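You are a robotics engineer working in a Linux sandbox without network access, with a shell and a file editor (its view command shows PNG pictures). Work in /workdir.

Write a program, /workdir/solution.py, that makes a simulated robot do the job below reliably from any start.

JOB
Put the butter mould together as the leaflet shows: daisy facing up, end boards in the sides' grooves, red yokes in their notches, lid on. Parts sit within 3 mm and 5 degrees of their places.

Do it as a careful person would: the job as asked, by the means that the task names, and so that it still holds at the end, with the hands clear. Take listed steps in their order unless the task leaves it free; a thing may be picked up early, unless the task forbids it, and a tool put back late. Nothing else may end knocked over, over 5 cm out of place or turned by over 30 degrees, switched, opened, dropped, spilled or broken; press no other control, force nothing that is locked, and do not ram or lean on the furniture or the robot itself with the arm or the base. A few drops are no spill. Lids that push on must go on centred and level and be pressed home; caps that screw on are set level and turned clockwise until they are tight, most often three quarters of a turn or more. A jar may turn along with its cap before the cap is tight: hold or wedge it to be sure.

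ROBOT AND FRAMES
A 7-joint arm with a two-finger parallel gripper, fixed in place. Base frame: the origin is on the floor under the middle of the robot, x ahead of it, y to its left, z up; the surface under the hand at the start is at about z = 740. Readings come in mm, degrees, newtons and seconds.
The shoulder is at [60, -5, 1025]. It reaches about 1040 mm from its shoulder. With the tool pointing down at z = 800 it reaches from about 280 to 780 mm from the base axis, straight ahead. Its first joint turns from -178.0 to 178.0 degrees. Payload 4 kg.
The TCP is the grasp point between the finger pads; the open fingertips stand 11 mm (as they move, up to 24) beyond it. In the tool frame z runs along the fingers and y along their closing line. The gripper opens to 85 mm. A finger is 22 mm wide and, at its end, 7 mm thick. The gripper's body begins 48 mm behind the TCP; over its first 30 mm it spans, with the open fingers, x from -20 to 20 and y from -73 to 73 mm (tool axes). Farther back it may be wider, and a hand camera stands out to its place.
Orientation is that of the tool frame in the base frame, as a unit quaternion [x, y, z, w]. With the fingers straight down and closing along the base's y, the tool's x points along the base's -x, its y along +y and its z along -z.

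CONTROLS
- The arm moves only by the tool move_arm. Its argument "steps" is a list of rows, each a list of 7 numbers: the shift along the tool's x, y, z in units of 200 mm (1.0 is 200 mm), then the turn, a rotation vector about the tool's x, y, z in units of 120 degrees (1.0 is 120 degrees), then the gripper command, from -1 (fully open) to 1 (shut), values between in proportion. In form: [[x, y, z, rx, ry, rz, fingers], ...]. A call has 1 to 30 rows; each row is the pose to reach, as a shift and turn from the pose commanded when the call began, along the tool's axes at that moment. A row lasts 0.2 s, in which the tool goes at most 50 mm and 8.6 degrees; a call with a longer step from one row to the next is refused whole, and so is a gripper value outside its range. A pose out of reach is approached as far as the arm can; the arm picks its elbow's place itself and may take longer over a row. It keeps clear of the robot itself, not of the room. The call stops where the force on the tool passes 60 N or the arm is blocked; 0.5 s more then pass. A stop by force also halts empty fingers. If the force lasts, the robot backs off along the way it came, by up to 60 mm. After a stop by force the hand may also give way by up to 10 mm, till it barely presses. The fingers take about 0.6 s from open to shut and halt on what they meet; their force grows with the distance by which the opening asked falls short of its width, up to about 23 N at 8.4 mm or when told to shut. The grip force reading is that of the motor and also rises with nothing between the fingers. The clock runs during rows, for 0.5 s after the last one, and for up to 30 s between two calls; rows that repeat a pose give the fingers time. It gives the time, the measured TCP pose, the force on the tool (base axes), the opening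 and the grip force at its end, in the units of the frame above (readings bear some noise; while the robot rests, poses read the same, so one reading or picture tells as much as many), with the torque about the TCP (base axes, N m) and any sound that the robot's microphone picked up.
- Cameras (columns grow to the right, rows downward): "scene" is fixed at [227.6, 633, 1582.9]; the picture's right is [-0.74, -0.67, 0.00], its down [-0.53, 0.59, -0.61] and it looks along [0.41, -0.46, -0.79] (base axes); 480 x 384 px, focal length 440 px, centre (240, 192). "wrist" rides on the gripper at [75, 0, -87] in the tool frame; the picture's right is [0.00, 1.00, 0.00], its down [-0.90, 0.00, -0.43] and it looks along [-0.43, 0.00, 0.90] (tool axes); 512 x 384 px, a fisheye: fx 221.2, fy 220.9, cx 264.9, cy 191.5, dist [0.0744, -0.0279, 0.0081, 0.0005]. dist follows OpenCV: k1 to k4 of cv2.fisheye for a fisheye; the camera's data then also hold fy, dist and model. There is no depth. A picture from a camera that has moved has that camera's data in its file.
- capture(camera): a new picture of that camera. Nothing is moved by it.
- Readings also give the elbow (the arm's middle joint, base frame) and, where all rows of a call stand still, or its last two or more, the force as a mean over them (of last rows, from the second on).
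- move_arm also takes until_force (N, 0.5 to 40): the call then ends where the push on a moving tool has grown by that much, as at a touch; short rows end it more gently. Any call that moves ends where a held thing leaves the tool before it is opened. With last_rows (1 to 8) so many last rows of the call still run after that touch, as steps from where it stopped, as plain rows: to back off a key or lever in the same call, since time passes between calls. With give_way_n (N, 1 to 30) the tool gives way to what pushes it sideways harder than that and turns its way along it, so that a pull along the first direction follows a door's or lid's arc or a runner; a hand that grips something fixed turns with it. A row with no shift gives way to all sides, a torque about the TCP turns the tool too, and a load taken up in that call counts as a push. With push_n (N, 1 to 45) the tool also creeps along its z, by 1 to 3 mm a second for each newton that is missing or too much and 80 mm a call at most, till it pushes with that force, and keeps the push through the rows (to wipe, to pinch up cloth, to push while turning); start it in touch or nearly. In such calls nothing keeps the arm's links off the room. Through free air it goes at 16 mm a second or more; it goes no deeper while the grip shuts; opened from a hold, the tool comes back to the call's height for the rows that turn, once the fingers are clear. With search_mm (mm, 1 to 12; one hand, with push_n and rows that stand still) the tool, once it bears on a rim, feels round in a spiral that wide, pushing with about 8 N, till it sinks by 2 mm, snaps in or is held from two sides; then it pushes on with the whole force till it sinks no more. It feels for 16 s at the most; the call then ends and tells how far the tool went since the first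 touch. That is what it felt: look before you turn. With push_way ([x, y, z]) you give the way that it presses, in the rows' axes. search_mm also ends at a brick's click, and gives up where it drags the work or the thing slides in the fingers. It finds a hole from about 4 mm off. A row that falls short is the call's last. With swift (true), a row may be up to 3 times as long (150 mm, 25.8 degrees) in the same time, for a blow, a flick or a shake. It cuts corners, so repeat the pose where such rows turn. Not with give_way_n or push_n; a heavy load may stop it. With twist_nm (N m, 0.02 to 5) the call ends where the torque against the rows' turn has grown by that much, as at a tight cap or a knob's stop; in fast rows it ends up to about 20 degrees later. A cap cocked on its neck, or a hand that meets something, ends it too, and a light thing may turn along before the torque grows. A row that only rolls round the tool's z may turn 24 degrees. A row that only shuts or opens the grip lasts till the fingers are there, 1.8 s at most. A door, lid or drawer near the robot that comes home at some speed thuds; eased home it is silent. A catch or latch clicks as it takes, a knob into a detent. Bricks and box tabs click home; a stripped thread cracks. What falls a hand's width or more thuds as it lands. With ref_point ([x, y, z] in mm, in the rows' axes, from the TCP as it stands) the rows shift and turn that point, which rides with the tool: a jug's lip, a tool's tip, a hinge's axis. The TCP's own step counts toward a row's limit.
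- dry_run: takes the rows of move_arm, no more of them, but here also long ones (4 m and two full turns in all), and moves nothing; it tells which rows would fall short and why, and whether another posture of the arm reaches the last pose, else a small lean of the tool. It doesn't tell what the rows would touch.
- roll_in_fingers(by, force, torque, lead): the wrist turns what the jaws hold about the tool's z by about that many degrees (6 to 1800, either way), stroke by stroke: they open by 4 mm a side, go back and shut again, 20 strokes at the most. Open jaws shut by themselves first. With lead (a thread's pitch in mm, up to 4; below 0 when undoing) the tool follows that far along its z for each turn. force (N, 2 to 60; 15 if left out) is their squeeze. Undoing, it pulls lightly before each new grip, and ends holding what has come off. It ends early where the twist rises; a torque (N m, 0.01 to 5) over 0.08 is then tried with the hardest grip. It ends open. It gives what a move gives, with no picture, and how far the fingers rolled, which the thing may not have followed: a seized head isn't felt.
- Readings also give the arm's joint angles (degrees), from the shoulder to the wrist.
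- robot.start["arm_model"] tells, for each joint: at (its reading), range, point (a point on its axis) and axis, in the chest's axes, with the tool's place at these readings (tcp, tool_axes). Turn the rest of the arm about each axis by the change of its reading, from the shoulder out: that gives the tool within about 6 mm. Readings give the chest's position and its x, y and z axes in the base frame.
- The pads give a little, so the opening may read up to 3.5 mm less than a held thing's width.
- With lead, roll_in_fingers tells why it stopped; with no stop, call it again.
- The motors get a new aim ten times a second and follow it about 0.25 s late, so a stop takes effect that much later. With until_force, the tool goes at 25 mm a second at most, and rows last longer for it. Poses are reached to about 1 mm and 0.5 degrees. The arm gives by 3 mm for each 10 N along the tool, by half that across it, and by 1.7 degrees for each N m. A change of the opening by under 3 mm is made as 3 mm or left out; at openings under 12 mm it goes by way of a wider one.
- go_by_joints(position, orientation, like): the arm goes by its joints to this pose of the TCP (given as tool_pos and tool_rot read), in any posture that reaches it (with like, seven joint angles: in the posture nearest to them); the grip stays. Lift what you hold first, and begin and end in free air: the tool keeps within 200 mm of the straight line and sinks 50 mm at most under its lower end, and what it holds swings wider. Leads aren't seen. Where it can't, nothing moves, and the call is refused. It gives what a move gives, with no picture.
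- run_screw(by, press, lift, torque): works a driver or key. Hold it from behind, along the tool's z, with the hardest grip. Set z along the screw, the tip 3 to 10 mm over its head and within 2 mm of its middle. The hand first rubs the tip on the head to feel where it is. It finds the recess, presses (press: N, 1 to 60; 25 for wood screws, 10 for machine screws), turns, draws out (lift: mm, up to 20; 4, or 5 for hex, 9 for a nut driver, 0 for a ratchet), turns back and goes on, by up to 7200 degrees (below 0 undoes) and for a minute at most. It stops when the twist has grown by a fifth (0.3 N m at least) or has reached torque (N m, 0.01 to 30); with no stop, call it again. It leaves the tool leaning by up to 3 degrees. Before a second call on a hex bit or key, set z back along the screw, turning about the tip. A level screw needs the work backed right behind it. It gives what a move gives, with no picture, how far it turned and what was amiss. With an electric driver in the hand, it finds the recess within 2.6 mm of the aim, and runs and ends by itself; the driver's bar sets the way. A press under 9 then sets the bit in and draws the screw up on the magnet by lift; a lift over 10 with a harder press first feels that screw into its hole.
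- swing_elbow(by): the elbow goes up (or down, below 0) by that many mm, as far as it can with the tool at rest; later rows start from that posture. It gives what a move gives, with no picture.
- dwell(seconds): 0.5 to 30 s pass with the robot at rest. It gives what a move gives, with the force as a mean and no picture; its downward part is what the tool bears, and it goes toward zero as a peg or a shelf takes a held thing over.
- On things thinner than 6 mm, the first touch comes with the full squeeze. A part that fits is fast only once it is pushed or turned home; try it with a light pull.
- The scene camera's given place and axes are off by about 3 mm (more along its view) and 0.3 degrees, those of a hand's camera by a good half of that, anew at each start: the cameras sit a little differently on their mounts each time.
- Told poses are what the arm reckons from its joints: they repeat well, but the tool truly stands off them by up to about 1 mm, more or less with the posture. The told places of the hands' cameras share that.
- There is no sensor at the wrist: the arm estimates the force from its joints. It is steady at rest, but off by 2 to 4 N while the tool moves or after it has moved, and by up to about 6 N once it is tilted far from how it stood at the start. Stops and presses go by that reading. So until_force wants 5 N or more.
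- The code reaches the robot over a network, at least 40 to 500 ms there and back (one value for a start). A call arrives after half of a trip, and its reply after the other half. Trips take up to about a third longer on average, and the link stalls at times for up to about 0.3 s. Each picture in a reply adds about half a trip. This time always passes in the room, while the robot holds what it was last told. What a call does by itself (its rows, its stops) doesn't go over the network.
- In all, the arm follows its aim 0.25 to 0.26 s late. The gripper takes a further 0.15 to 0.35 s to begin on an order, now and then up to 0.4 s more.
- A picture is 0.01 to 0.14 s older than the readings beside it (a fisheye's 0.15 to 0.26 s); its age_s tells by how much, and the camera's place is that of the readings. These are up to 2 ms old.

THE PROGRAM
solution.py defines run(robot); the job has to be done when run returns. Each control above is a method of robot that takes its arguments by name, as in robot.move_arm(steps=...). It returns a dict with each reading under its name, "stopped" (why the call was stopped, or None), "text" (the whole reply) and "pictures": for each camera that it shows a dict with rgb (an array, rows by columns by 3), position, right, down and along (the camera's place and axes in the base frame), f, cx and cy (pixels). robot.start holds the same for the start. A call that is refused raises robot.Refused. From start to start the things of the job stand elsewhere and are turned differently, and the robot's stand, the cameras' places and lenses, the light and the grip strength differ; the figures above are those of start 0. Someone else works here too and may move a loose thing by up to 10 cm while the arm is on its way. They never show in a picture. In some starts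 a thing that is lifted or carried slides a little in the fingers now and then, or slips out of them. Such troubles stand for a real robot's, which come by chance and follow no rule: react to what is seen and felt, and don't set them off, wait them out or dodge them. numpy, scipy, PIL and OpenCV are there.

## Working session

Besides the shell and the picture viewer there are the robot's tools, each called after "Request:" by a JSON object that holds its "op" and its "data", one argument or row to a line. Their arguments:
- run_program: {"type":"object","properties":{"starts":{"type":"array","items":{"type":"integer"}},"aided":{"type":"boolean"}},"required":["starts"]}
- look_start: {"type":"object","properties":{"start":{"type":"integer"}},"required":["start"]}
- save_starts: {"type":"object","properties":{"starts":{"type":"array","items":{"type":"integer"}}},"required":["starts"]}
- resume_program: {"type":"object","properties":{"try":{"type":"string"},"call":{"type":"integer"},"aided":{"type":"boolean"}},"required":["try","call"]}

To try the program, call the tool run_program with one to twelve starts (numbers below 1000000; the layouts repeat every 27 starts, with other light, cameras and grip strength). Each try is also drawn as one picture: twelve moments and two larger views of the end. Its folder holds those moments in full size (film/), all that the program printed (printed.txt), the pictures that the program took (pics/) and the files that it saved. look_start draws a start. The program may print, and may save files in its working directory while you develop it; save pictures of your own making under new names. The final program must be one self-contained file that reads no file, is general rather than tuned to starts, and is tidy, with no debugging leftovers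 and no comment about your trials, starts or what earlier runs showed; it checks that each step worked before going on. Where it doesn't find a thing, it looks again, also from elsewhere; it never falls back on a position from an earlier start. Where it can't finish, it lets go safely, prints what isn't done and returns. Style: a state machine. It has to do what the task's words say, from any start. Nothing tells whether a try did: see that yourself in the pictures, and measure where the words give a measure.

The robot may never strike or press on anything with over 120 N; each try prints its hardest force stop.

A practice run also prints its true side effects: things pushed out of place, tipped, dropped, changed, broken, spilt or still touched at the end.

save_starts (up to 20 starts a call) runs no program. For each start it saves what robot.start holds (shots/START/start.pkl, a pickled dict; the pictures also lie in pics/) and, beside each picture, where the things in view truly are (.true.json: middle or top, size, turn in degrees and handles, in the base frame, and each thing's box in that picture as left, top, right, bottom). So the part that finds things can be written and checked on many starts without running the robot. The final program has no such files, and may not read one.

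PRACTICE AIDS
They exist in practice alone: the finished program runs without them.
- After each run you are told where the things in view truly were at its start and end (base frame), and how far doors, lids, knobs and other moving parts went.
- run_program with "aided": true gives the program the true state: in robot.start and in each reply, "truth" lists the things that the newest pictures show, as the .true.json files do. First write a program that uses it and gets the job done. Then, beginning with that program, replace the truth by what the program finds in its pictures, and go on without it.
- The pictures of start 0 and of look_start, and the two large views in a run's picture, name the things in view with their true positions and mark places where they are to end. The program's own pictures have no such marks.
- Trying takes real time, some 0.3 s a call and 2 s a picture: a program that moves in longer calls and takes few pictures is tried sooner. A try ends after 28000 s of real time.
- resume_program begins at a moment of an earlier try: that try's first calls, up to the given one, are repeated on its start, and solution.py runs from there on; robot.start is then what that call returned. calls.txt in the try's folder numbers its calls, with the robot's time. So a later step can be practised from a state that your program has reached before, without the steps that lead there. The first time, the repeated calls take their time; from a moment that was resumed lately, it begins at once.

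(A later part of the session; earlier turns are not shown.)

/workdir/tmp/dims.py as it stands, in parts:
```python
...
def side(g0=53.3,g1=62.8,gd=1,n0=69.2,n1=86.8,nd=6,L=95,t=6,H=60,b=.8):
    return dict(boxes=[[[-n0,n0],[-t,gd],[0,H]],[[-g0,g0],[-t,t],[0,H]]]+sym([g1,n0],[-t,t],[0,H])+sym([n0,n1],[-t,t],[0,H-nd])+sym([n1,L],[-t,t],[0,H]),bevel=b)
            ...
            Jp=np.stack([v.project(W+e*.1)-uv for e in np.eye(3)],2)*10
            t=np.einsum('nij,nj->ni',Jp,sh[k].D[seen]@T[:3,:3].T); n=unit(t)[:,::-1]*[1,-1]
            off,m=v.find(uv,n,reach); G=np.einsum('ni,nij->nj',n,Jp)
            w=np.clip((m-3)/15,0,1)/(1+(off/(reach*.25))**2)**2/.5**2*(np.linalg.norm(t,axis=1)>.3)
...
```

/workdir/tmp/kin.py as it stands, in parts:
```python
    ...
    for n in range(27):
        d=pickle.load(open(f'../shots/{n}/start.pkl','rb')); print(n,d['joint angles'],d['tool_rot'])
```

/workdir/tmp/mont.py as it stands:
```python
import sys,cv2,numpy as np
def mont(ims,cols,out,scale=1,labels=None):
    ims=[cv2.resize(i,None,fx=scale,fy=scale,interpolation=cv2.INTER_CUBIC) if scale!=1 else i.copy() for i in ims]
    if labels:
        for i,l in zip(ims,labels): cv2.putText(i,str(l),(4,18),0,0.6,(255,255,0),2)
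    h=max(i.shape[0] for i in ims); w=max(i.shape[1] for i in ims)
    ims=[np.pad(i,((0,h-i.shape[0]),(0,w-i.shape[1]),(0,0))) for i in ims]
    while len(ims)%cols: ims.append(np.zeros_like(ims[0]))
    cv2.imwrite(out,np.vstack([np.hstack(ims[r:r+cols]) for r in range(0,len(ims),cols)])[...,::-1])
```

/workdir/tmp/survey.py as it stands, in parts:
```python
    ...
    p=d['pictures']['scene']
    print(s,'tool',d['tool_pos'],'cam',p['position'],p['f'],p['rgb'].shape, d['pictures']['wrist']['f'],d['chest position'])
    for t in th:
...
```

View /workdir/tmp/a.png

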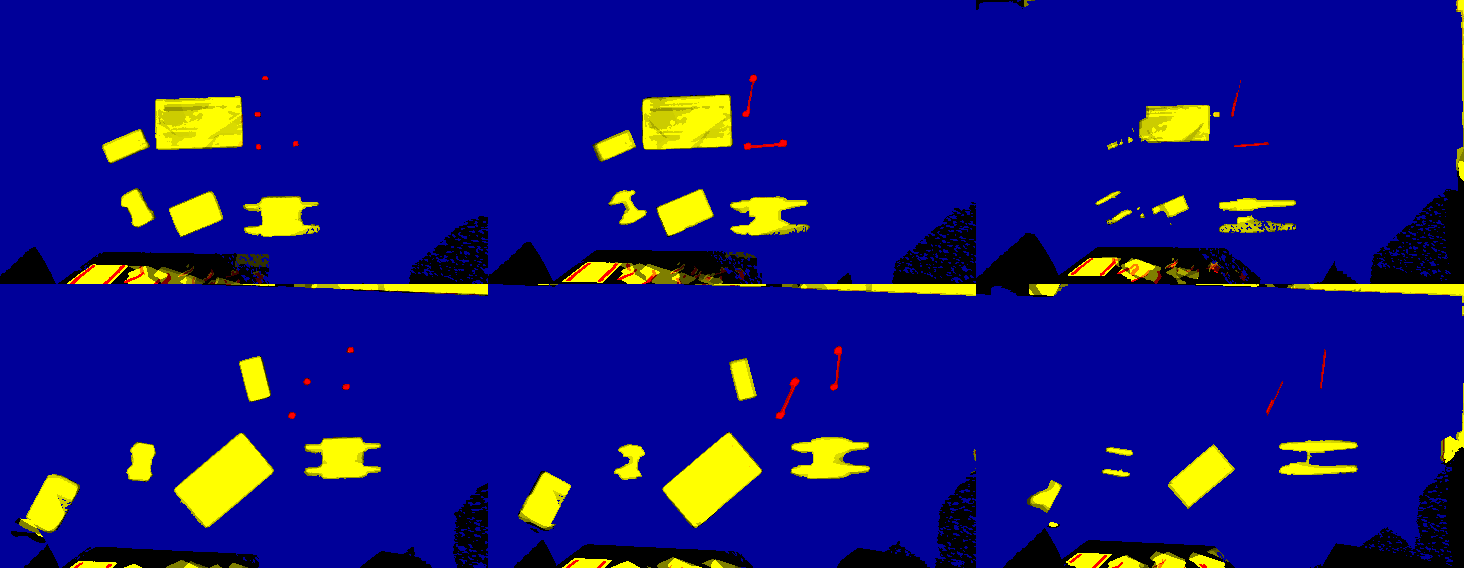

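View /workdir/tmp/b.png

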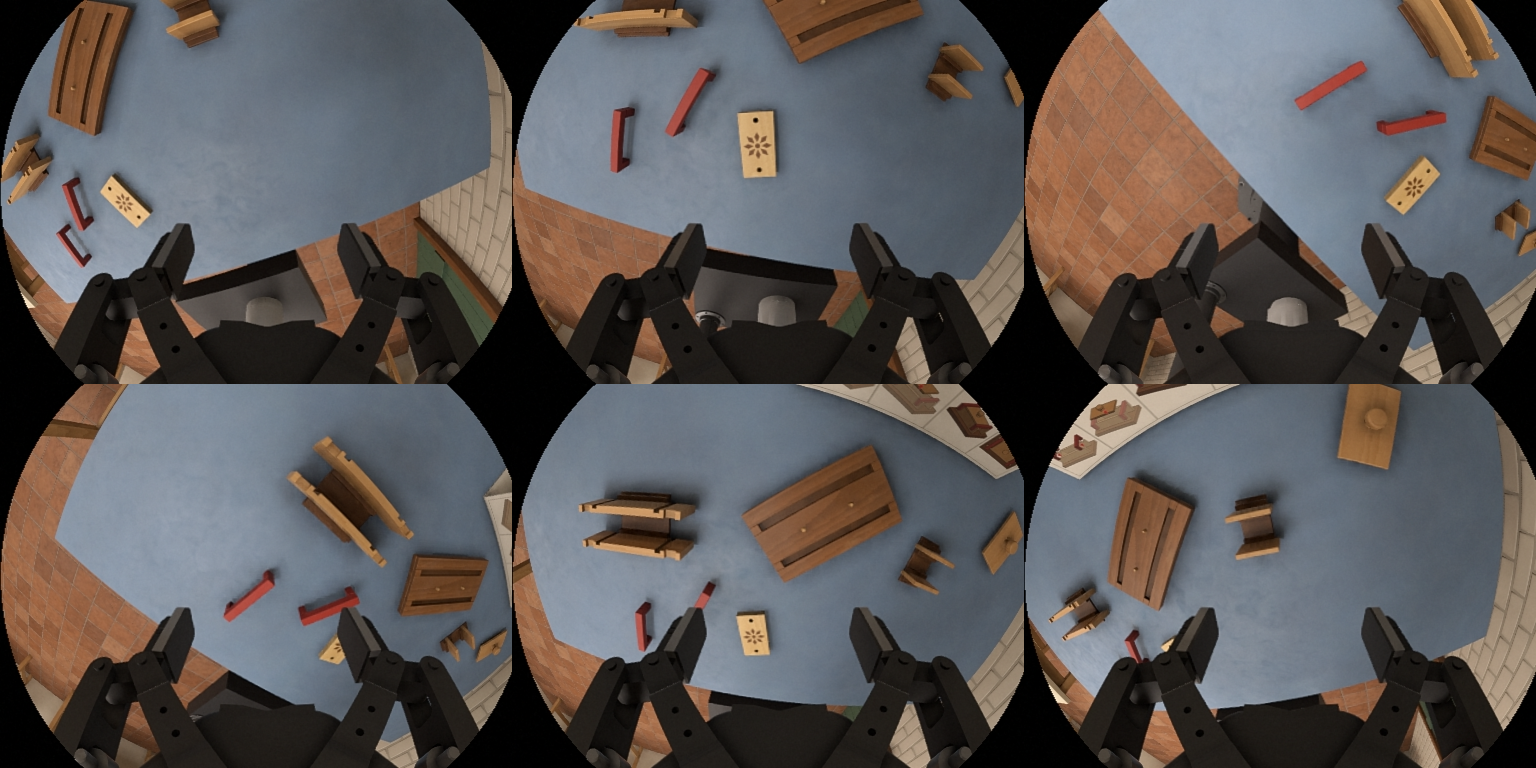

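```bash
cd /workdir; mkdir -p src; cat > src/a_geometry.py <<'E'
"""Assembles the butter mould: daisy plate, sides, end boards, yokes, lid.

The parts are found by their outlines against the table and measured by fitting their edges in the wrist
camera's pictures. Before a part goes in, it and the mould are measured in one and the same picture.
Lengths are in mm, angles in degrees, poses are 4 x 4 matrices in the base frame unless named otherwise.
"""
import itertools
from collections import namedtuple
from functools import cached_property

import cv2
import numpy as np
from numpy.linalg import inv, norm
from scipy.ndimage import minimum_filter1d
from scipy.spatial.transform import Rotation

TABLE = 740.0


# ---------------------------------------------------------------- poses

def pose(position=(0, 0, 0), rotation=np.eye(3)):
    T = np.eye(4)
    T[:3, :3], T[:3, 3] = rotation, position
    return T


def shift(x=0.0, y=0.0, z=0.0):
    return pose((x, y, z))


def turn(axis, angle):
    return pose(rotation=Rotation.from_euler(axis, angle, degrees=True).as_matrix())


def from_vector(v):
    """The pose of a shift and a rotation vector."""
    return pose(v[:3], Rotation.from_rotvec(np.array(v[3:], float), degrees=True).as_matrix())


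def to_vector(T):
    return np.r_[T[:3, 3], Rotation.from_matrix(T[:3, :3]).as_rotvec(degrees=True)]


def turn_about(point, rotation_vector):
    return pose(point) @ from_vector([0, 0, 0, *rotation_vector]) @ pose(-point)


def apply(T, points):
    return points @ T[:3, :3].T + T[:3, 3]


def unit(v):
    return v / np.maximum(norm(v, axis=-1, keepdims=True), 1e-9)


def wrap(angle):
    return (angle + 180.0) % 360.0 - 180.0


def heading(v):
    return np.degrees(np.arctan2(v[1], v[0]))


def angle_about(axis, a, b):
    return np.degrees(np.arctan2(np.cross(a, b) @ axis, a @ b))


def gap(A, B):
    """Distance and angle between two poses."""
    v = to_vector(inv(A) @ B)
    return norm(v[:3]), norm(v[3:])


def levelled(T):
    """The nearest pose that has one of its axes plumb."""
    axis = T[:3, np.abs(T[2, :3]).argmax()]
    axis = axis * np.sign(axis[2])
    angle = np.degrees(np.arccos(min(axis[2], 1.0)))
    return turn_about(T[:3, 3], unit(np.cross(axis, [0, 0, 1])) * angle) @ T


DOWN = turn('y', 180)
HALF_TURN = turn('z', 180)


# ---------------------------------------------------------------- shapes

class Shape:
    """A solid made of boxes, with points spread along its edges.

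    Rings (x, y, z, radius) are round edges on top faces; lumps are boxes that only hide and collide.
    """

    def __init__(self, boxes, bevel=0.0, rings=(), lumps=()):
        self.boxes = np.array(list(boxes) + list(lumps), float)
        self.low, self.high = self.boxes[:, :, 0].min(0), self.boxes[:, :, 1].max(0)
        self.middle = (self.low + self.high) / 2
        self.bevel = bevel
        samples = list(self._straight_edges(np.array(boxes, float))) + list(self._round_edges(rings))
        self.points, self.along, self.face_a, self.face_b, self.convex, self.family = map(np.array, zip(*samples))

    @staticmethod
    def _straight_edges(boxes):
        cuts = [np.unique(boxes[:, a]) for a in range(3)]
        solid = np.zeros([len(c) + 1 for c in cuts], bool)
        for box in boxes:
            solid[tuple(slice(*(np.searchsorted(c, span) + 1)) for c, span in zip(cuts, box))] = True
        for a, b, c in ((0, 1, 2), (1, 2, 0), (2, 0, 1)):
            ea, eb, ec = np.eye(3)[[a, b, c]]
            cells = solid.transpose(a, b, c)
            for j, k in np.ndindex(len(cuts[b]), len(cuts[c])):
                around = cells[1:-1, j:j + 2, k:k + 2]
                for _, run in itertools.groupby(range(len(around)), lambda i: around[i].tobytes()):
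                    run = list(run)
                    quad = around[run[0]]
                    if quad.sum() % 2 == 0:
                        continue
                    convex = quad.sum() == 1
                    sign_b, sign_c = (1 - 2 * np.argwhere(quad == convex)[0]) * (1 if convex else -1)
                    first, last = cuts[a][run[0]] + 1.5, cuts[a][run[-1] + 1] - 1.5
                    for t in np.linspace(first, last, int(2.2 * np.sqrt(max(last - first, 0)))):
                        yield ea * t + eb * cuts[b][j] + ec * cuts[c][k], ea, eb * sign_b, ec * sign_c, convex, a

    @staticmethod
    def _round_edges(rings):
        up = np.array([0.0, 0.0, 1.0])
        for x, y, z, radius in rings:
            for t in np.linspace(0, 2 * np.pi, 12, endpoint=False):
                out = np.array([np.cos(t), np.sin(t), 0])
                yield [x, y, z] + out * radius, np.cross(up, out), up, up, False, 3

    def edges_from(self, eye):
        """Where the rounded edges appear from the eye, and which of them are plain to see."""
        ray = unit(eye - self.points)
        a, b = (ray * self.face_a).sum(1), (ray * self.face_b).sum(1)
        outline = (a < 0) | (b < 0)
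        grazing = unit(np.abs(b)[:, None] * self.face_a + np.abs(a)[:, None] * self.face_b)
        normal = np.where(outline[:, None], grazing, unit(self.face_a + self.face_b))
        points = self.points + (self.bevel * self.convex)[:, None] * (normal - self.face_a - self.face_b)
        return points, (np.maximum(a, b) > 0.08) & (self.convex | (self.family == 3))

    def hides(self, eye, points):
        way = eye - points
        way = np.where(np.abs(way) < 1e-6, 1e-6, way)[:, None]
        t0 = (self.boxes[:, :, 0] + 0.02 - points[:, None]) / way
        t1 = (self.boxes[:, :, 1] - 0.02 - points[:, None]) / way
        enters, leaves = np.minimum(t0, t1).max(2), np.maximum(t0, t1).min(2)
        return ((leaves > np.maximum(enters, 0.002)) & (enters < 1)).any(1)

    def distance(self, points):
        """The least distance of the points from the solid, below 0 inside it."""
        out = np.maximum(self.boxes[:, :, 0] - points[:, None], points[:, None] - self.boxes[:, :, 1])
        return (norm(np.maximum(out, 0), axis=2) + np.minimum(out.max(2), 0)).min()

    @cached_property
    def skin(self):
        """Points spread over the boxes' surfaces."""
        points = []
        for box in self.boxes:
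            grid = np.array(list(itertools.product(*(np.linspace(a, b, int((b - a) / 14) + 2) for a, b in box))))
            points.append(grid[((grid == box[:, 0]) | (grid == box[:, 1])).any(1)])
        return np.vstack(points)


def blocks(x, y, z):
    """Boxes mirrored in x and y: a number is a half size, a pair is a span on either side."""
    def spans(s):
        return [(-s, s)] if np.isscalar(s) else [s, (-s[1], -s[0])]
    return [(a, b, z) for a in spans(x) for b in spans(y)]


def stand_shape(length, width, pitch, slot):
    rails = [(pitch - slot - 7.5, pitch - slot), (pitch + slot, pitch + slot + 7.5)]
    return Shape(blocks(length, width, (0, 5.5)) + [b for rail in rails for b in blocks(length, rail, (5.5, 15.5))])


BASE = Shape(blocks(110, 65, (3, 14)) + blocks(110, 27.25, (14, 23)) + blocks(110, (40.85, 65), (14, 23))
             + blocks((95.9, 110), 65, (14, 23)), 0.3, lumps=blocks((37, 43), 3, (23, 31)))
DAISY = Shape(blocks(52.6, 26.8, (0, 13.6)), 0.1, rings=[(x, 0, 13.6, 4) for x in (-40, 40)])
SIDE = Shape([((-69.3, 69.3), (-6, 1), (0, 60))] + blocks(53.4, 6, (0, 60)) + blocks((62.75, 69.3), 6, (0, 60))
             + blocks((69.3, 86.8), 6, (0, 54)) + blocks((86.8, 95), 6, (0, 60)), 0.4)
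END = Shape(blocks(31.9, 4, (0, 51)), 1.3)
YOKE = Shape(blocks(54, 7.95, (25.9, 42)) + blocks((40.9, 54), 7.95, (0, 25.9)), 1.7)
LID = Shape(blocks(64, 40, (12, 19.3)), 1.5,
            lumps=blocks(53, 27, (0, 12)) + blocks(9, 9, (19.3, 32)) + blocks(13, 13, (32, 48)))
WIDE_STAND = stand_shape(50, 50, 30, 7)
NARROW_STAND = stand_shape(25, 47.5, 27.5, 5)


def fingertip(opening):
    """How far the fingertips stand beyond the TCP."""
    return np.sqrt(56.8 ** 2 - (opening / 2 - 5.4) ** 2) - 32.4


_GRIPPERS = {}


def gripper_shape(opening):
    """Fingers, links and body in the tool frame."""
    half = round(opening) / 2
    if half not in _GRIPPERS:
        tip = fingertip(2 * half)
        _GRIPPERS[half] = Shape(
            blocks(11, (half, half + 7), (tip - 38, tip)),
            lumps=blocks(8, (half + 7, half + 14), (tip - 44, tip - 9))
            + blocks(19, (half, half + 18), (-48, tip - 39))
            + blocks(16, (half + 18, min(half + 40, 75)), (-48, tip - 43)) + blocks(22, 73, (-90, -46)))
    return _GRIPPERS[half]


CAMERA_BODY = Shape([((55, 105), (-24, 24), (-125, -76))])


class Part:
    """A thing on the table, and the stand or base that it sits in."""

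    def __init__(self, name, shape, holder=None, place=np.eye(4)):
        self.name, self.shape, self.holder, self.pose = name, shape, holder, place.copy()
        self.found = False

    @property
    def middle(self):
        return apply(self.pose, self.shape.middle)


E
cat > src/b_vision.py <<'E'
# ---------------------------------------------------------------- seeing

class View:
    """One picture of the wrist camera."""

    def __init__(self, picture, tool, opening, mount):
        axes = np.array([picture['right'], picture['down'], picture['along']]).T
        self.told = pose(picture['position'], Rotation.from_matrix(axes).as_matrix())
        self.pose = self.told @ mount
        self.tool, self.opening = tool, opening
        self.focal = np.array([picture['f'], picture['fy']])
        self.centre = np.array([picture['cx'], picture['cy']]) - 0.5
        self.lens = np.r_[np.asarray(picture['dist'])[::-1], 1.0]
        image = cv2.GaussianBlur(picture['rgb'].astype(np.float32), (0, 0), 0.6)
        self.image = image * np.float32(np.clip(115 / np.median(image[20:200, 100:420]), 0.6, 2.5))

    def project(self, points):
        q = (points - self.pose[:3, 3]) @ self.pose[:3, :3]
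        r = np.maximum(np.hypot(q[..., 0], q[..., 1]), 1e-9)
        angle = np.minimum(np.arctan2(r, q[..., 2]), 1.5)
        return q[..., :2] * (angle * np.polyval(self.lens, angle ** 2) / r)[..., None] * self.focal + self.centre

    @cached_property
    def clear(self):
        """The pixels that show the room: not the gripper, nor the rim of the lens."""
        height, width = self.image.shape[:2]
        grid = np.stack(np.meshgrid(np.arange(1.5, width, 4), np.arange(1.5, height, 4)), -1)
        q = (grid.reshape(-1, 2) - self.centre) / self.focal
        table = np.linspace(0, 1.5, 100)
        angle = np.interp(norm(q, axis=1), table * np.polyval(self.lens, table ** 2), table)
        camera = inv(self.tool) @ self.pose
        far = apply(camera, 300 * np.c_[unit(q) * np.sin(angle)[:, None], np.cos(angle)])
        hidden = gripper_shape(self.opening).hides(camera[:3, 3], far) | (norm(q, axis=1) > 1.17)
        hidden = cv2.resize(hidden.reshape(grid.shape[:2]).astype(np.uint8), (width, height),
                            interpolation=cv2.INTER_NEAREST)
        return cv2.dilate(hidden, np.ones((9, 9)), borderValue=1) == 0

    def pixel(self, uv):
        height, width = self.image.shape[:2]
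        whole = np.rint(uv).astype(int)
        return whole[..., 1].clip(0, height - 1), whole[..., 0].clip(0, width - 1)

    @cached_property
    def colours(self):
        """Per pixel: whether it is usable, shows the blue table, shows wood, shows red paint."""
        r, g, b = cv2.GaussianBlur(self.image, (0, 0), 0.6).transpose(2, 0, 1)
        warmth = (r - b) / (r + g + b + 15)
        redness = (r - g) / np.maximum(g - b, 5)
        warm = warmth > 0.13
        masks = [self.clear, warmth < -0.01, warm & (redness < 4), warm & (redness > 3)]
        return np.dstack(masks) & self.clear[..., None]

    @staticmethod
    def contrast(step):
        """The strength of a colour step; a change of hue counts for more than one of shade."""
        return np.sqrt(step.mean(-1) ** 2 + 6 * step.var(-1))

    @cached_property
    def edge_maps(self):
        """Edge strength from 0 to 1 across each of eight directions: sharp, and widened."""
        du, dv = (cv2.Sobel(self.image, cv2.CV_32F, a, 1 - a, scale=0.25) for a in (1, 0))
        angles = np.arange(8, dtype=np.float32) * np.float32(np.pi / 8)
        across = np.array([self.contrast(du * np.cos(a) + dv * np.sin(a)) for a in angles])
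        across = np.maximum(across - np.roll(across, 4, 0), 0)
        sharp = across / (across + 15)
        return sharp, np.array([cv2.blur(cv2.dilate(m, np.ones((3, 3))), (3, 3)) for m in sharp])

    def find_edges(self, uv, normal, reach):
        """Offset along the normal and strength of the likeliest edge within reach of each pixel."""
        t = np.arange(-reach - 1, reach + 1.01, 0.5)
        line = uv[:, None] + t[:, None] * normal[:, None]
        aside = (normal[:, ::-1] * [1, -1])[:, None]
        profile = sum(cv2.remap(self.image, (line + k * aside).astype(np.float32), None, cv2.INTER_CUBIC,
                                borderMode=cv2.BORDER_REPLICATE) for k in (-1, 0, 1)) / 3
        strength = self.contrast(profile[:, 2:] - profile[:, :-2])
        before, here, after, t = strength[:, :-2], strength[:, 1:-1], strength[:, 2:], t[2:-2]
        score = ((here >= before) & (here > after)) * here * np.exp(-(t / reach) ** 2)
        best = np.arange(len(uv)), score.argmax(1)
        a, b, c = before[best], here[best], after[best]
        found = score[best] > 0
        return np.where(found, t[best[1]] + 0.25 * (c - a) / np.maximum(2 * b - a - c, 1e-6), reach), b * found


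Edges = namedtuple('Edges', 'points uv normal slope family')


class Body:
    """Parts that are fitted as one rigid thing; spread is how far its frame may be off, per axis."""

    def __init__(self, parts, spread, frame=None, prior=None):
        self.parts, self.spread = parts, np.array(spread, float)
        self.frame = parts[0].pose if frame is None else frame
        self.prior = self.frame if prior is None else prior

    def move_to(self, frame):
        for part in self.parts:
            part.pose = from_vector(to_vector(frame @ inv(self.frame) @ part.pose))
        self.frame = frame


class Scene:
    """What is known of the things on the table, and the means to measure them in pictures."""

    def __init__(self):
        self.base, self.daisy, self.lid = Part('base', BASE), Part('daisy plate', DAISY), Part('lid', LID)
        wide, narrow = Part('wide stand', WIDE_STAND), Part('narrow stand', NARROW_STAND)
        self.sides = [Part('side', SIDE, wide, shift(0, y, 5.5)) for y in (-30, 30)]
        self.ends = [Part('end board', END, narrow, shift(0, y, 5.5)) for y in (-27.5, 27.5)]
        self.yokes = [Part('yoke', YOKE) for _ in range(2)]
        self.parts = [self.base, wide, *self.sides, self.lid, self.daisy, narrow, *self.ends, *self.yokes]
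        self.mount = np.eye(4)
        self.backdrop = None
        self.random = np.random.default_rng(0)

    def group(self, root):
        return [root] + [p for p in self.parts if p.holder is root]

    def edges(self, parts, view):
        """The parts' edge points that the view should show."""
        eye = view.pose[:3, 3]
        rows = []
        for part in parts:
            shape = part.shape
            points, plain = shape.edges_from(apply(inv(part.pose), eye))
            rows.append((apply(part.pose, points[plain]), apply(part.pose, shape.points[plain]),
                         shape.along[plain] @ part.pose[:3, :3].T, shape.family[plain]))
        points, corners, along, family = map(np.concatenate, zip(*rows))
        uv = view.project(points)
        seen = view.clear[view.pixel(uv)] & (corners[:, 2] > TABLE + 1.2)
        for other in self.parts:
            if other.found or other in parts:
                back = inv(other.pose)
                seen[seen] = ~other.shape.hides(apply(back, eye), apply(back, corners[seen]))
        points, uv = points[seen], uv[seen]
        jacobian = np.stack([view.project(points + e * 0.1) - uv for e in np.eye(3)], 2) * 10
        normal = unit(np.einsum('nij,nj->ni', jacobian, along[seen]))[:, ::-1] * [1, -1]
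        return Edges(points, uv, normal, np.einsum('ni,nij->nj', normal, jacobian), family[seen])

    @staticmethod
    def weights(family):
        """Weights that keep the few short edges from being outvoted by the long ones."""
        w = np.maximum(np.bincount(family)[family], 10) ** -0.5
        return w / w.sum()

    def support(self, parts, views):
        """The share of the parts' edge points that have an edge in the pictures."""
        hits, families = [], []
        for view in views:
            e = self.edges(parts, view)
            if len(e.uv):
                offset, strength = view.find_edges(e.uv, e.normal, 1.5)
                hits.extend((np.abs(offset) < 1.0) & (strength > 7))
                families.extend(e.family)
        return float(self.weights(np.array(families)) @ hits) if len(hits) >= 10 else 0.0

    def search(self, body, views, span):
        """Moves the body to the pose within the span that lies best on the pictures' edges."""
        span = np.array(span, float)
        sights = [(view, e) for view in views for e in [self.edges(body.parts, view)] if len(e.uv) >= 10]
        if not sights:
            return

        def scores(moves, level):
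            turns = Rotation.from_rotvec(moves[:, 3:], degrees=True).as_matrix().transpose(0, 2, 1)
            total = 0
            for view, e in sights:
                some = slice(None, None, len(e.uv) // 150 + 1)
                points = apply(inv(body.frame), e.points[some]) @ turns + moves[:, None, :3]
                direction = np.rint(heading(e.normal[some].T) / 22.5).astype(int) % 8
                rows, columns = view.pixel(view.project(apply(body.frame, points)))
                total = total + view.edge_maps[level][direction, rows, columns] @ self.weights(e.family[some])
            return total / len(sights) - 0.01 * norm(moves / np.maximum(span, 1e-6), axis=1)

        moves = self.random.uniform(-1, 1, (3000, 6)) * span * self.random.uniform(0.2, 1, (3000, 1)) ** 0.5
        for keep, scale, level in ((30, 0.12, 1), (20, 0.05, 1), (10, 0.02, 0)):
            best = moves[np.argsort(-scores(moves, level))[:keep]]
            moves = np.vstack([best, best.repeat(30, 0) + self.random.normal(0, scale, (keep * 30, 6)) * span])
        body.move_to(body.frame @ from_vector(moves[scores(moves, 0).argmax()]))

    def refine(self, bodies, views, reaches=(2.5, 2, 1.5, 1.5), calibrate=False):
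        """Least-squares fit of the bodies to the edges, and on request of the camera's mount as well."""
        def rates(frame, e):
            slope = e.slope @ frame[:3, :3]
            return np.c_[slope, np.radians(np.cross(apply(inv(frame), e.points), slope))]

        n = len(bodies)
        wobble = np.zeros((len(views), 6))
        slack = np.array([[2.5] * 3 + [0.25] * 3] + [[0.35] * 3 + [0.04] * 3] * len(views))
        stiffness = np.vstack([[b.spread for b in bodies], slack * (1 if calibrate else 1e-4)]).ravel() ** -2.0
        for reach in reaches:
            strain = np.vstack([[to_vector(inv(b.prior) @ b.frame) for b in bodies],
                                to_vector(self.mount) * calibrate, wobble]).ravel()
            H, g = np.diag(stiffness), -stiffness * strain
            for (i, body), (j, view) in itertools.product(enumerate(bodies), enumerate(views)):
                e = self.edges(body.parts, view)
                if len(e.uv) < 5:
                    continue
                offset, strength = view.find_edges(e.uv, e.normal, reach)
                w = 4 * np.clip((strength - 4) / 15, 0, 1) / (1 + (offset / (0.4 * reach)) ** 2) ** 2
                by_camera = -rates(view.pose, e)
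                A = np.c_[rates(body.frame, e), by_camera, by_camera]
                at = (6 * np.array([[i], [n], [n + 1 + j]]) + np.arange(6)).ravel()
                H[np.ix_(at, at)] += A.T @ (A * w[:, None])
                g[at] += A.T @ (w * offset)
            step = np.linalg.solve(H, g).reshape(-1, 6)
            for body, move in zip(bodies, step):
                body.move_to(body.frame @ from_vector(move))
            if calibrate:
                self.mount = self.mount @ from_vector(step[n])
                wobble += step[n + 1:]
                for view, move in zip(views, wobble):
                    view.pose = view.told @ from_vector(move) @ self.mount

    def fit_resting(self, parts, views, span=5.0):
        """Measures parts that rest level near their known place; gives their support."""
        frame = pose(parts[0].middle)
        prior = levelled(parts[0].pose) @ inv(parts[0].pose) @ frame
        body = Body(parts, (span, span, 0.4, 0.1, 0.1, span), frame, prior)
        self.search(body, views, (span, span, 0, 0, 0, span))
        self.refine([body], views)
        return self.support(parts, views)

    def face_grooves(self, side, views):
        """Turns the side's model so that its grooves lie where its top edge shows dark gaps."""
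        spots = np.array([(x + dx, 3.6, 60) for x in (-58, 58) for dx in (-2, 0, 2)])
        vote = 0.0
        for view in views:
            front, back = (view.pixel(view.project(apply(side.pose, spots * [1, s, 1]))) for s in (1, -1))
            darker = (view.image[back][:, 0] - view.image[front][:, 0]) * (view.clear[front] & view.clear[back])
            vote += darker.sum() / norm(view.pose[:3, 3] - side.middle) ** 4
        if vote < 0:
            side.pose = side.pose @ HALF_TURN

    def clearance(self, points, skip=()):
        """The least distance of the points from the things on the table and from the backdrop."""
        least = self.backdrop.distance(points)
        low, high = points.min(0), points.max(0)
        for part in self.parts:
            away = norm(part.middle - np.clip(part.middle, low, high)) - norm(part.shape.high - part.shape.middle)
            if part.found and part not in skip and away < min(least, 40):
                least = min(least, part.shape.distance(apply(inv(part.pose), points)))
        return min(least, 40)


class Carving:
    """Level slices of the space over the table, carved by where the views see bare table."""

    CELL = 2.5
    XS, YS = np.arange(200, 1000, CELL), np.arange(-580, 740, CELL)
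    HEIGHTS = (5, 12, 20, 35, 48)

    def __init__(self, views):
        self.grid = np.stack(np.meshgrid(self.XS, self.YS, [TABLE], indexing='ij'), -1)[:, :, 0]
        self.free, self.wood, self.red = [], [], []
        for height in self.HEIGHTS:
            votes = sum(v.colours[v.pixel(v.project(self.grid + [0, 0, height]))].astype(np.float32) for v in views)
            seen, table, wood, red = votes.transpose(2, 0, 1)
            self.free.append(np.minimum(table, 1))
            self.wood.append(wood / np.maximum(seen, 1) * (table == 0))
            self.red.append(red / np.maximum(seen, 1) * (table == 0))

    def section(self, solids, height, origin, size):
        """The cells that the posed shapes fill at that height over the table, or at any height."""
        image = np.zeros(size, np.uint8)
        for shape, T in solids:
            for box in shape.boxes:
                corners = apply(T, np.array(list(itertools.product(*box))))
                if height is None or corners[:, 2].min() - 1 <= TABLE + height <= corners[:, 2].max():
                    cells = np.rint((corners[:, :2] - origin)[:, ::-1] / self.CELL * 16).astype(np.int32)
                    cv2.fillConvexPoly(image, cv2.convexHull(cells), 1, shift=4)
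        return image

    def footprint(self, parts, margin):
        image = self.section([(p.shape, p.pose) for p in parts], None, self.grid[0, 0, :2], self.grid.shape[:2])
        return self.grown(image, margin) > 0

    @staticmethod
    def grown(image, cells):
        return cv2.dilate(image, cv2.getStructuringElement(cv2.MORPH_ELLIPSE, (2 * cells + 1,) * 2))

    def candidates(self, solids, known, count=3):
        """The likeliest shifts and turns on the table for these posed shapes, away from the known parts."""
        half = int(max(norm(apply(T, s.skin)[:, :2], axis=1).max() for s, T in solids) / self.CELL) + 7
        origin, size = np.full(2, -half * self.CELL), (2 * half + 1,) * 2
        vacant = ~self.footprint(known, 1)
        filled = [m * vacant for m in (self.red if solids[0][0] is YOKE else self.wood)]
        best, best_yaw = np.full(vacant.shape, -1.0), np.zeros(vacant.shape)
        for yaw in range(0, 180, 6):
            turned = [(s, turn('z', yaw) @ T) for s, T in solids]
            inside = around = inside_area = around_area = 0
            for height, full, free in zip(self.HEIGHTS, filled, self.free):
                cut = self.section(turned, height, origin, size)
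                if cut.any():
                    ring = self.grown(cut, 5) - self.grown(cut, 1)
                    inside = inside + cv2.filter2D(full, -1, np.float32(cut), borderType=cv2.BORDER_CONSTANT)
                    around = around + cv2.filter2D(free, -1, np.float32(ring), borderType=cv2.BORDER_CONSTANT)
                    inside_area, around_area = inside_area + int(cut.sum()), around_area + int(ring.sum())
            score = inside / inside_area * around / around_area
            best_yaw[score > best] = yaw
            best = np.maximum(best, score)
        for _ in range(count):
            i, j = np.unravel_index(best.argmax(), best.shape)
            if best[i, j] < 0.2:
                return
            yield shift(self.XS[i], self.YS[j]) @ turn('z', best_yaw[i, j])
            best[max(i - 8, 0):i + 9, max(j - 8, 0):j + 9] = -1


class Backdrop:
    """Whatever stands beyond the bare table, such as the leaflet, taken as a steep slope."""

    def __init__(self, carving, parts):
        bare = cv2.morphologyEx(carving.free[0], cv2.MORPH_OPEN, np.ones((3, 3))) > 0
        bare |= carving.footprint(parts, 8)
        self.foot = minimum_filter1d((bare * Carving.XS[:, None]).max(0), 13)

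    def distance(self, points):
        ahead = np.interp(points[:, 1], Carving.YS, self.foot) - points[:, 0]
        return (0.83 * ahead + 0.55 * (points[:, 2] - TABLE)).min()


def nearest_views(views, point, count=3):
    showing = [v for v in views if v.clear[v.pixel(v.project(point))]]
    return sorted(showing, key=lambda v: norm(v.pose[:3, 3] - point))[:count]


def locate(scene, root, views, carving):
    """Looks all over the table for a thing, with what it holds; gives the best support reached."""
    parts = scene.group(root)
    within = [inv(root.pose) @ p.pose for p in parts]
    solids = [(p.shape, shift(z=TABLE) @ T) for p, T in zip(parts, within)]
    best, best_poses = 0.0, [p.pose for p in parts]
    for move in carving.candidates(solids, [p for p in scene.parts if p.found]):
        for part, (_, T) in zip(parts, solids):
            part.pose = move @ T
        support = scene.fit_resting(parts, nearest_views(views, root.middle), 8)
        if support > best:
            best, best_poses = support, [p.pose for p in parts]
    for part, T in zip(parts, best_poses):
        part.pose = T
    return best


E
cat > tmp/dev.py <<'E'
import sys,glob,pickle,json,types,numpy as np,cv2
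sys.path.insert(0,'/workdir/tmp')
from mont import mont
np.set_printoptions(precision=2,suppress=True,linewidth=170)
exec(''.join(open(f).read() for f in sorted(glob.glob('/workdir/src/[a-y]_*.py'))),globals())
def overlay(sc,v,parts=None,k=2,crop=None):
    im=v.image.clip(0,255).astype(np.uint8); im[~v.clear]=im[~v.clear]//2+[0,30,30]
    im=cv2.resize(im,None,fx=k,fy=k,interpolation=cv2.INTER_CUBIC)
    for p in parts or [p for p in sc.parts if p.found]:
        e=sc.edges([p],v)
        if not len(e.uv): continue
        o,m=v.find_edges(e.uv,e.normal,1.5)
        for q,a,b in zip(e.uv,o,m): cv2.circle(im,tuple(np.round((q*k+(k-1)/2)*8).astype(int)),7,(0,255,0) if abs(a)<1 and b>7 else (255,0,255),-1,cv2.LINE_AA,3)
    return im if crop is None else im[int(crop[0]*k):int(crop[1]*k),int(crop[2]*k):int(crop[3]*k)]
def toolof(r): return pose(r['tool_pos'],Rotation.from_quat(r['tool_rot']).as_matrix())
E
cat > tmp/t1.py <<'E'
from dev import *
import time
for s in (2,8,11,15,21,26):
    S=pickle.load(open(f'../data/survey{s}.pkl','rb')); t0=time.time()
    sc=Scene(); V=[View(x[1],toolof(x[2]),85,sc.mount) for x in S]; truth=sum([x[2]['truth'] for x in S],[])
    c=Carving(V); o=[]
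    for p in sc.parts:
        if p.holder is None:
            q=locate(sc,p,V,c); o.append(round(q,2))
            for x in sc.group(p): x.found=True
    for p in sc.sides: sc.face_grooves(p,V)
    sc.refine([Body([p],(5,5,.3,.05,.05,5),prior=levelled(p.pose)) for p in sc.parts],V,(3,2.5,2,1.5,1.5),True)
    print(s,o,'mount',to_vector(sc.mount),round(time.time()-t0,1),'s')
    o=[]
    for p in sc.parts:
        t=min(truth,key=lambda t:norm(np.array(t['centre'])-p.middle)+50*(p.name.split()[-1] not in t['name']))
        dy=wrap(heading(p.pose[:3,0])-t['yaw']); dy=dy if p.shape is SIDE else wrap(2*dy)/2
        o.append('%s %.1f/%.1f/%.2f'%(p.name[:4],norm((np.array(t['centre'])-p.middle)[:2]),dy,sc.support([p],nearest_views(V,p.middle))))
    print('   ',' '.join(o), Backdrop(c,sc.parts).foot[40:-40:40])
S=pickle.load(open('../data/close0.pkl','rb')); sc=Scene()
mont([overlay(sc,View(S[i][1],toolof(S[i][2]),S[i][2]['gripper_width'],pose((2.5,1.05,.3))),k=1) for i in (37,39,42)],3,'a.png')
E
cd tmp; python3 t1.py
```

```text
2 [0.92, 0.66, 0.78, 0.93, 0.8, 0.95, 0.87] mount [ 1.02 -0.89 -1.19 -0.05 -0.28 -0.01] 15.5 s
    base 0.6/-0.6/0.94 wide 0.7/-0.2/0.81 side 0.6/-0.2/0.88 side 0.7/-0.2/0.87 lid 1.7/-0.4/0.89 dais 0.7/-0.5/0.96 narr 0.8/0.5/0.74 end  1.2/0.3/0.96 end  1.1/0.4/0.92 yoke 1.3/-0.5/0.94 yoke 0.4/0.3/0.87 [830.  872.5 920.  965.  950.  810.  792.5 772.5 755.  827.5 895.  960. ]
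8 [0.89, 0.64, 0.84, 0.85, 0.69, 0.88, 0.89] mount [ 2.09 -1.13 -2.98  0.15 -0.17 -0.03] 16.7 s
    base 0.7/0.1/0.94 wide 0.9/-0.5/0.66 side 0.8/-0.3/0.87 side 0.5/-0.3/0.74 lid 0.9/0.1/0.86 dais 1.0/0.3/0.96 narr 1.2/0.1/0.54 end  0.9/0.5/0.90 end  0.7/0.3/0.91 yoke 0.7/-0.4/0.89 yoke 0.6/0.2/0.88 [830.  872.5 850.  847.5 850.  850.  850.  942.5 925.  885.  810.  725. ]
11 [0.96, 0.67, 0.83, 0.92, 0.77, 0.97, 0.79] mount [ 0.93 -0.78 -1.53  0.03 -0.03 -0.11] 16.7 s
    base 0.5/0.1/0.94 wide 1.7/-0.5/0.69 side 1.6/-0.3/0.85 side 1.5/-0.3/0.87 lid 0.5/0.4/0.93 dais 0.5/-0.5/0.95 narr 0.4/-0.3/0.65 end  0.3/-0.3/0.89 end  0.9/-0.5/0.96 yoke 1.5/-0.1/0.98 yoke 0.9/0.0/0.79 [827.5 870.  917.5 962.5 922.5 877.5 877.5 877.5 877.5 882.5 812.5 862.5]
15 [0.93, 0.71, 0.84, 0.99, 0.8, 0.87, 0.76] mount [ 0.73 -1.57 -2.82 -0.06 -0.03  0.09] 16.6 s
    base 0.6/0.5/1.00 wide 1.1/0.3/0.78 side 0.1/0.2/0.94 side 0.6/0.2/0.92 lid 0.8/0.4/0.81 dais 0.6/-0.1/1.00 narr 0.7/-0.1/0.69 end  1.0/0.3/0.94 end  1.0/0.2/0.90 yoke 0.5/0.5/0.87 yoke 0.5/-0.3/0.84 [800.  867.5 915.  962.5 960.  920.  905.  890.  877.5 865.  810.  717.5]
21 [0.96, 0.69, 0.21, 0.33, 0.7, 0.9, 0.8] mount [ 1.04 -1.69 -2.71 -0.01  0.05  0.02] 17.1 s
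    base 0.1/0.4/0.97 wide 1.7/-0.1/0.73 side 0.4/-0.2/0.87 side 0.7/-0.1/0.87 lid 17.0/0.3/0.33 dais 36.1/-89.9/0.33 narr 0.7/-0.4/0.70 end  1.1/0.2/0.92 end  0.9/-0.1/0.90 yoke 0.6/0.4/0.89 yoke 0.6/-0.4/0.84 [835.  870.  872.5 877.5 882.5 887.5 892.5 942.5 925.  882.5 807.5 720. ]
26 [0.72, 0.56, 0.82, 0.87, 0.76, 0.9, 0.81] mount [ 1.68  0.18 -0.91 -0.14 -0.34 -0.05] 17.2 s
    base 1.3/-0.5/0.93 wide 2.8/-0.2/0.63 side 2.1/-0.0/0.83 side 2.7/0.1/0.80 lid 1.2/0.2/0.95 dais 0.9/0.0/0.94 narr 1.5/-0.4/0.63 end  1.7/-0.2/0.87 end  1.3/-0.3/0.92 yoke 1.8/0.0/0.90 yoke 1.0/-0.4/0.85 [835.  895.  912.5 890.  830.  840.  852.5 865.  927.5 882.5 905.  967.5]
```

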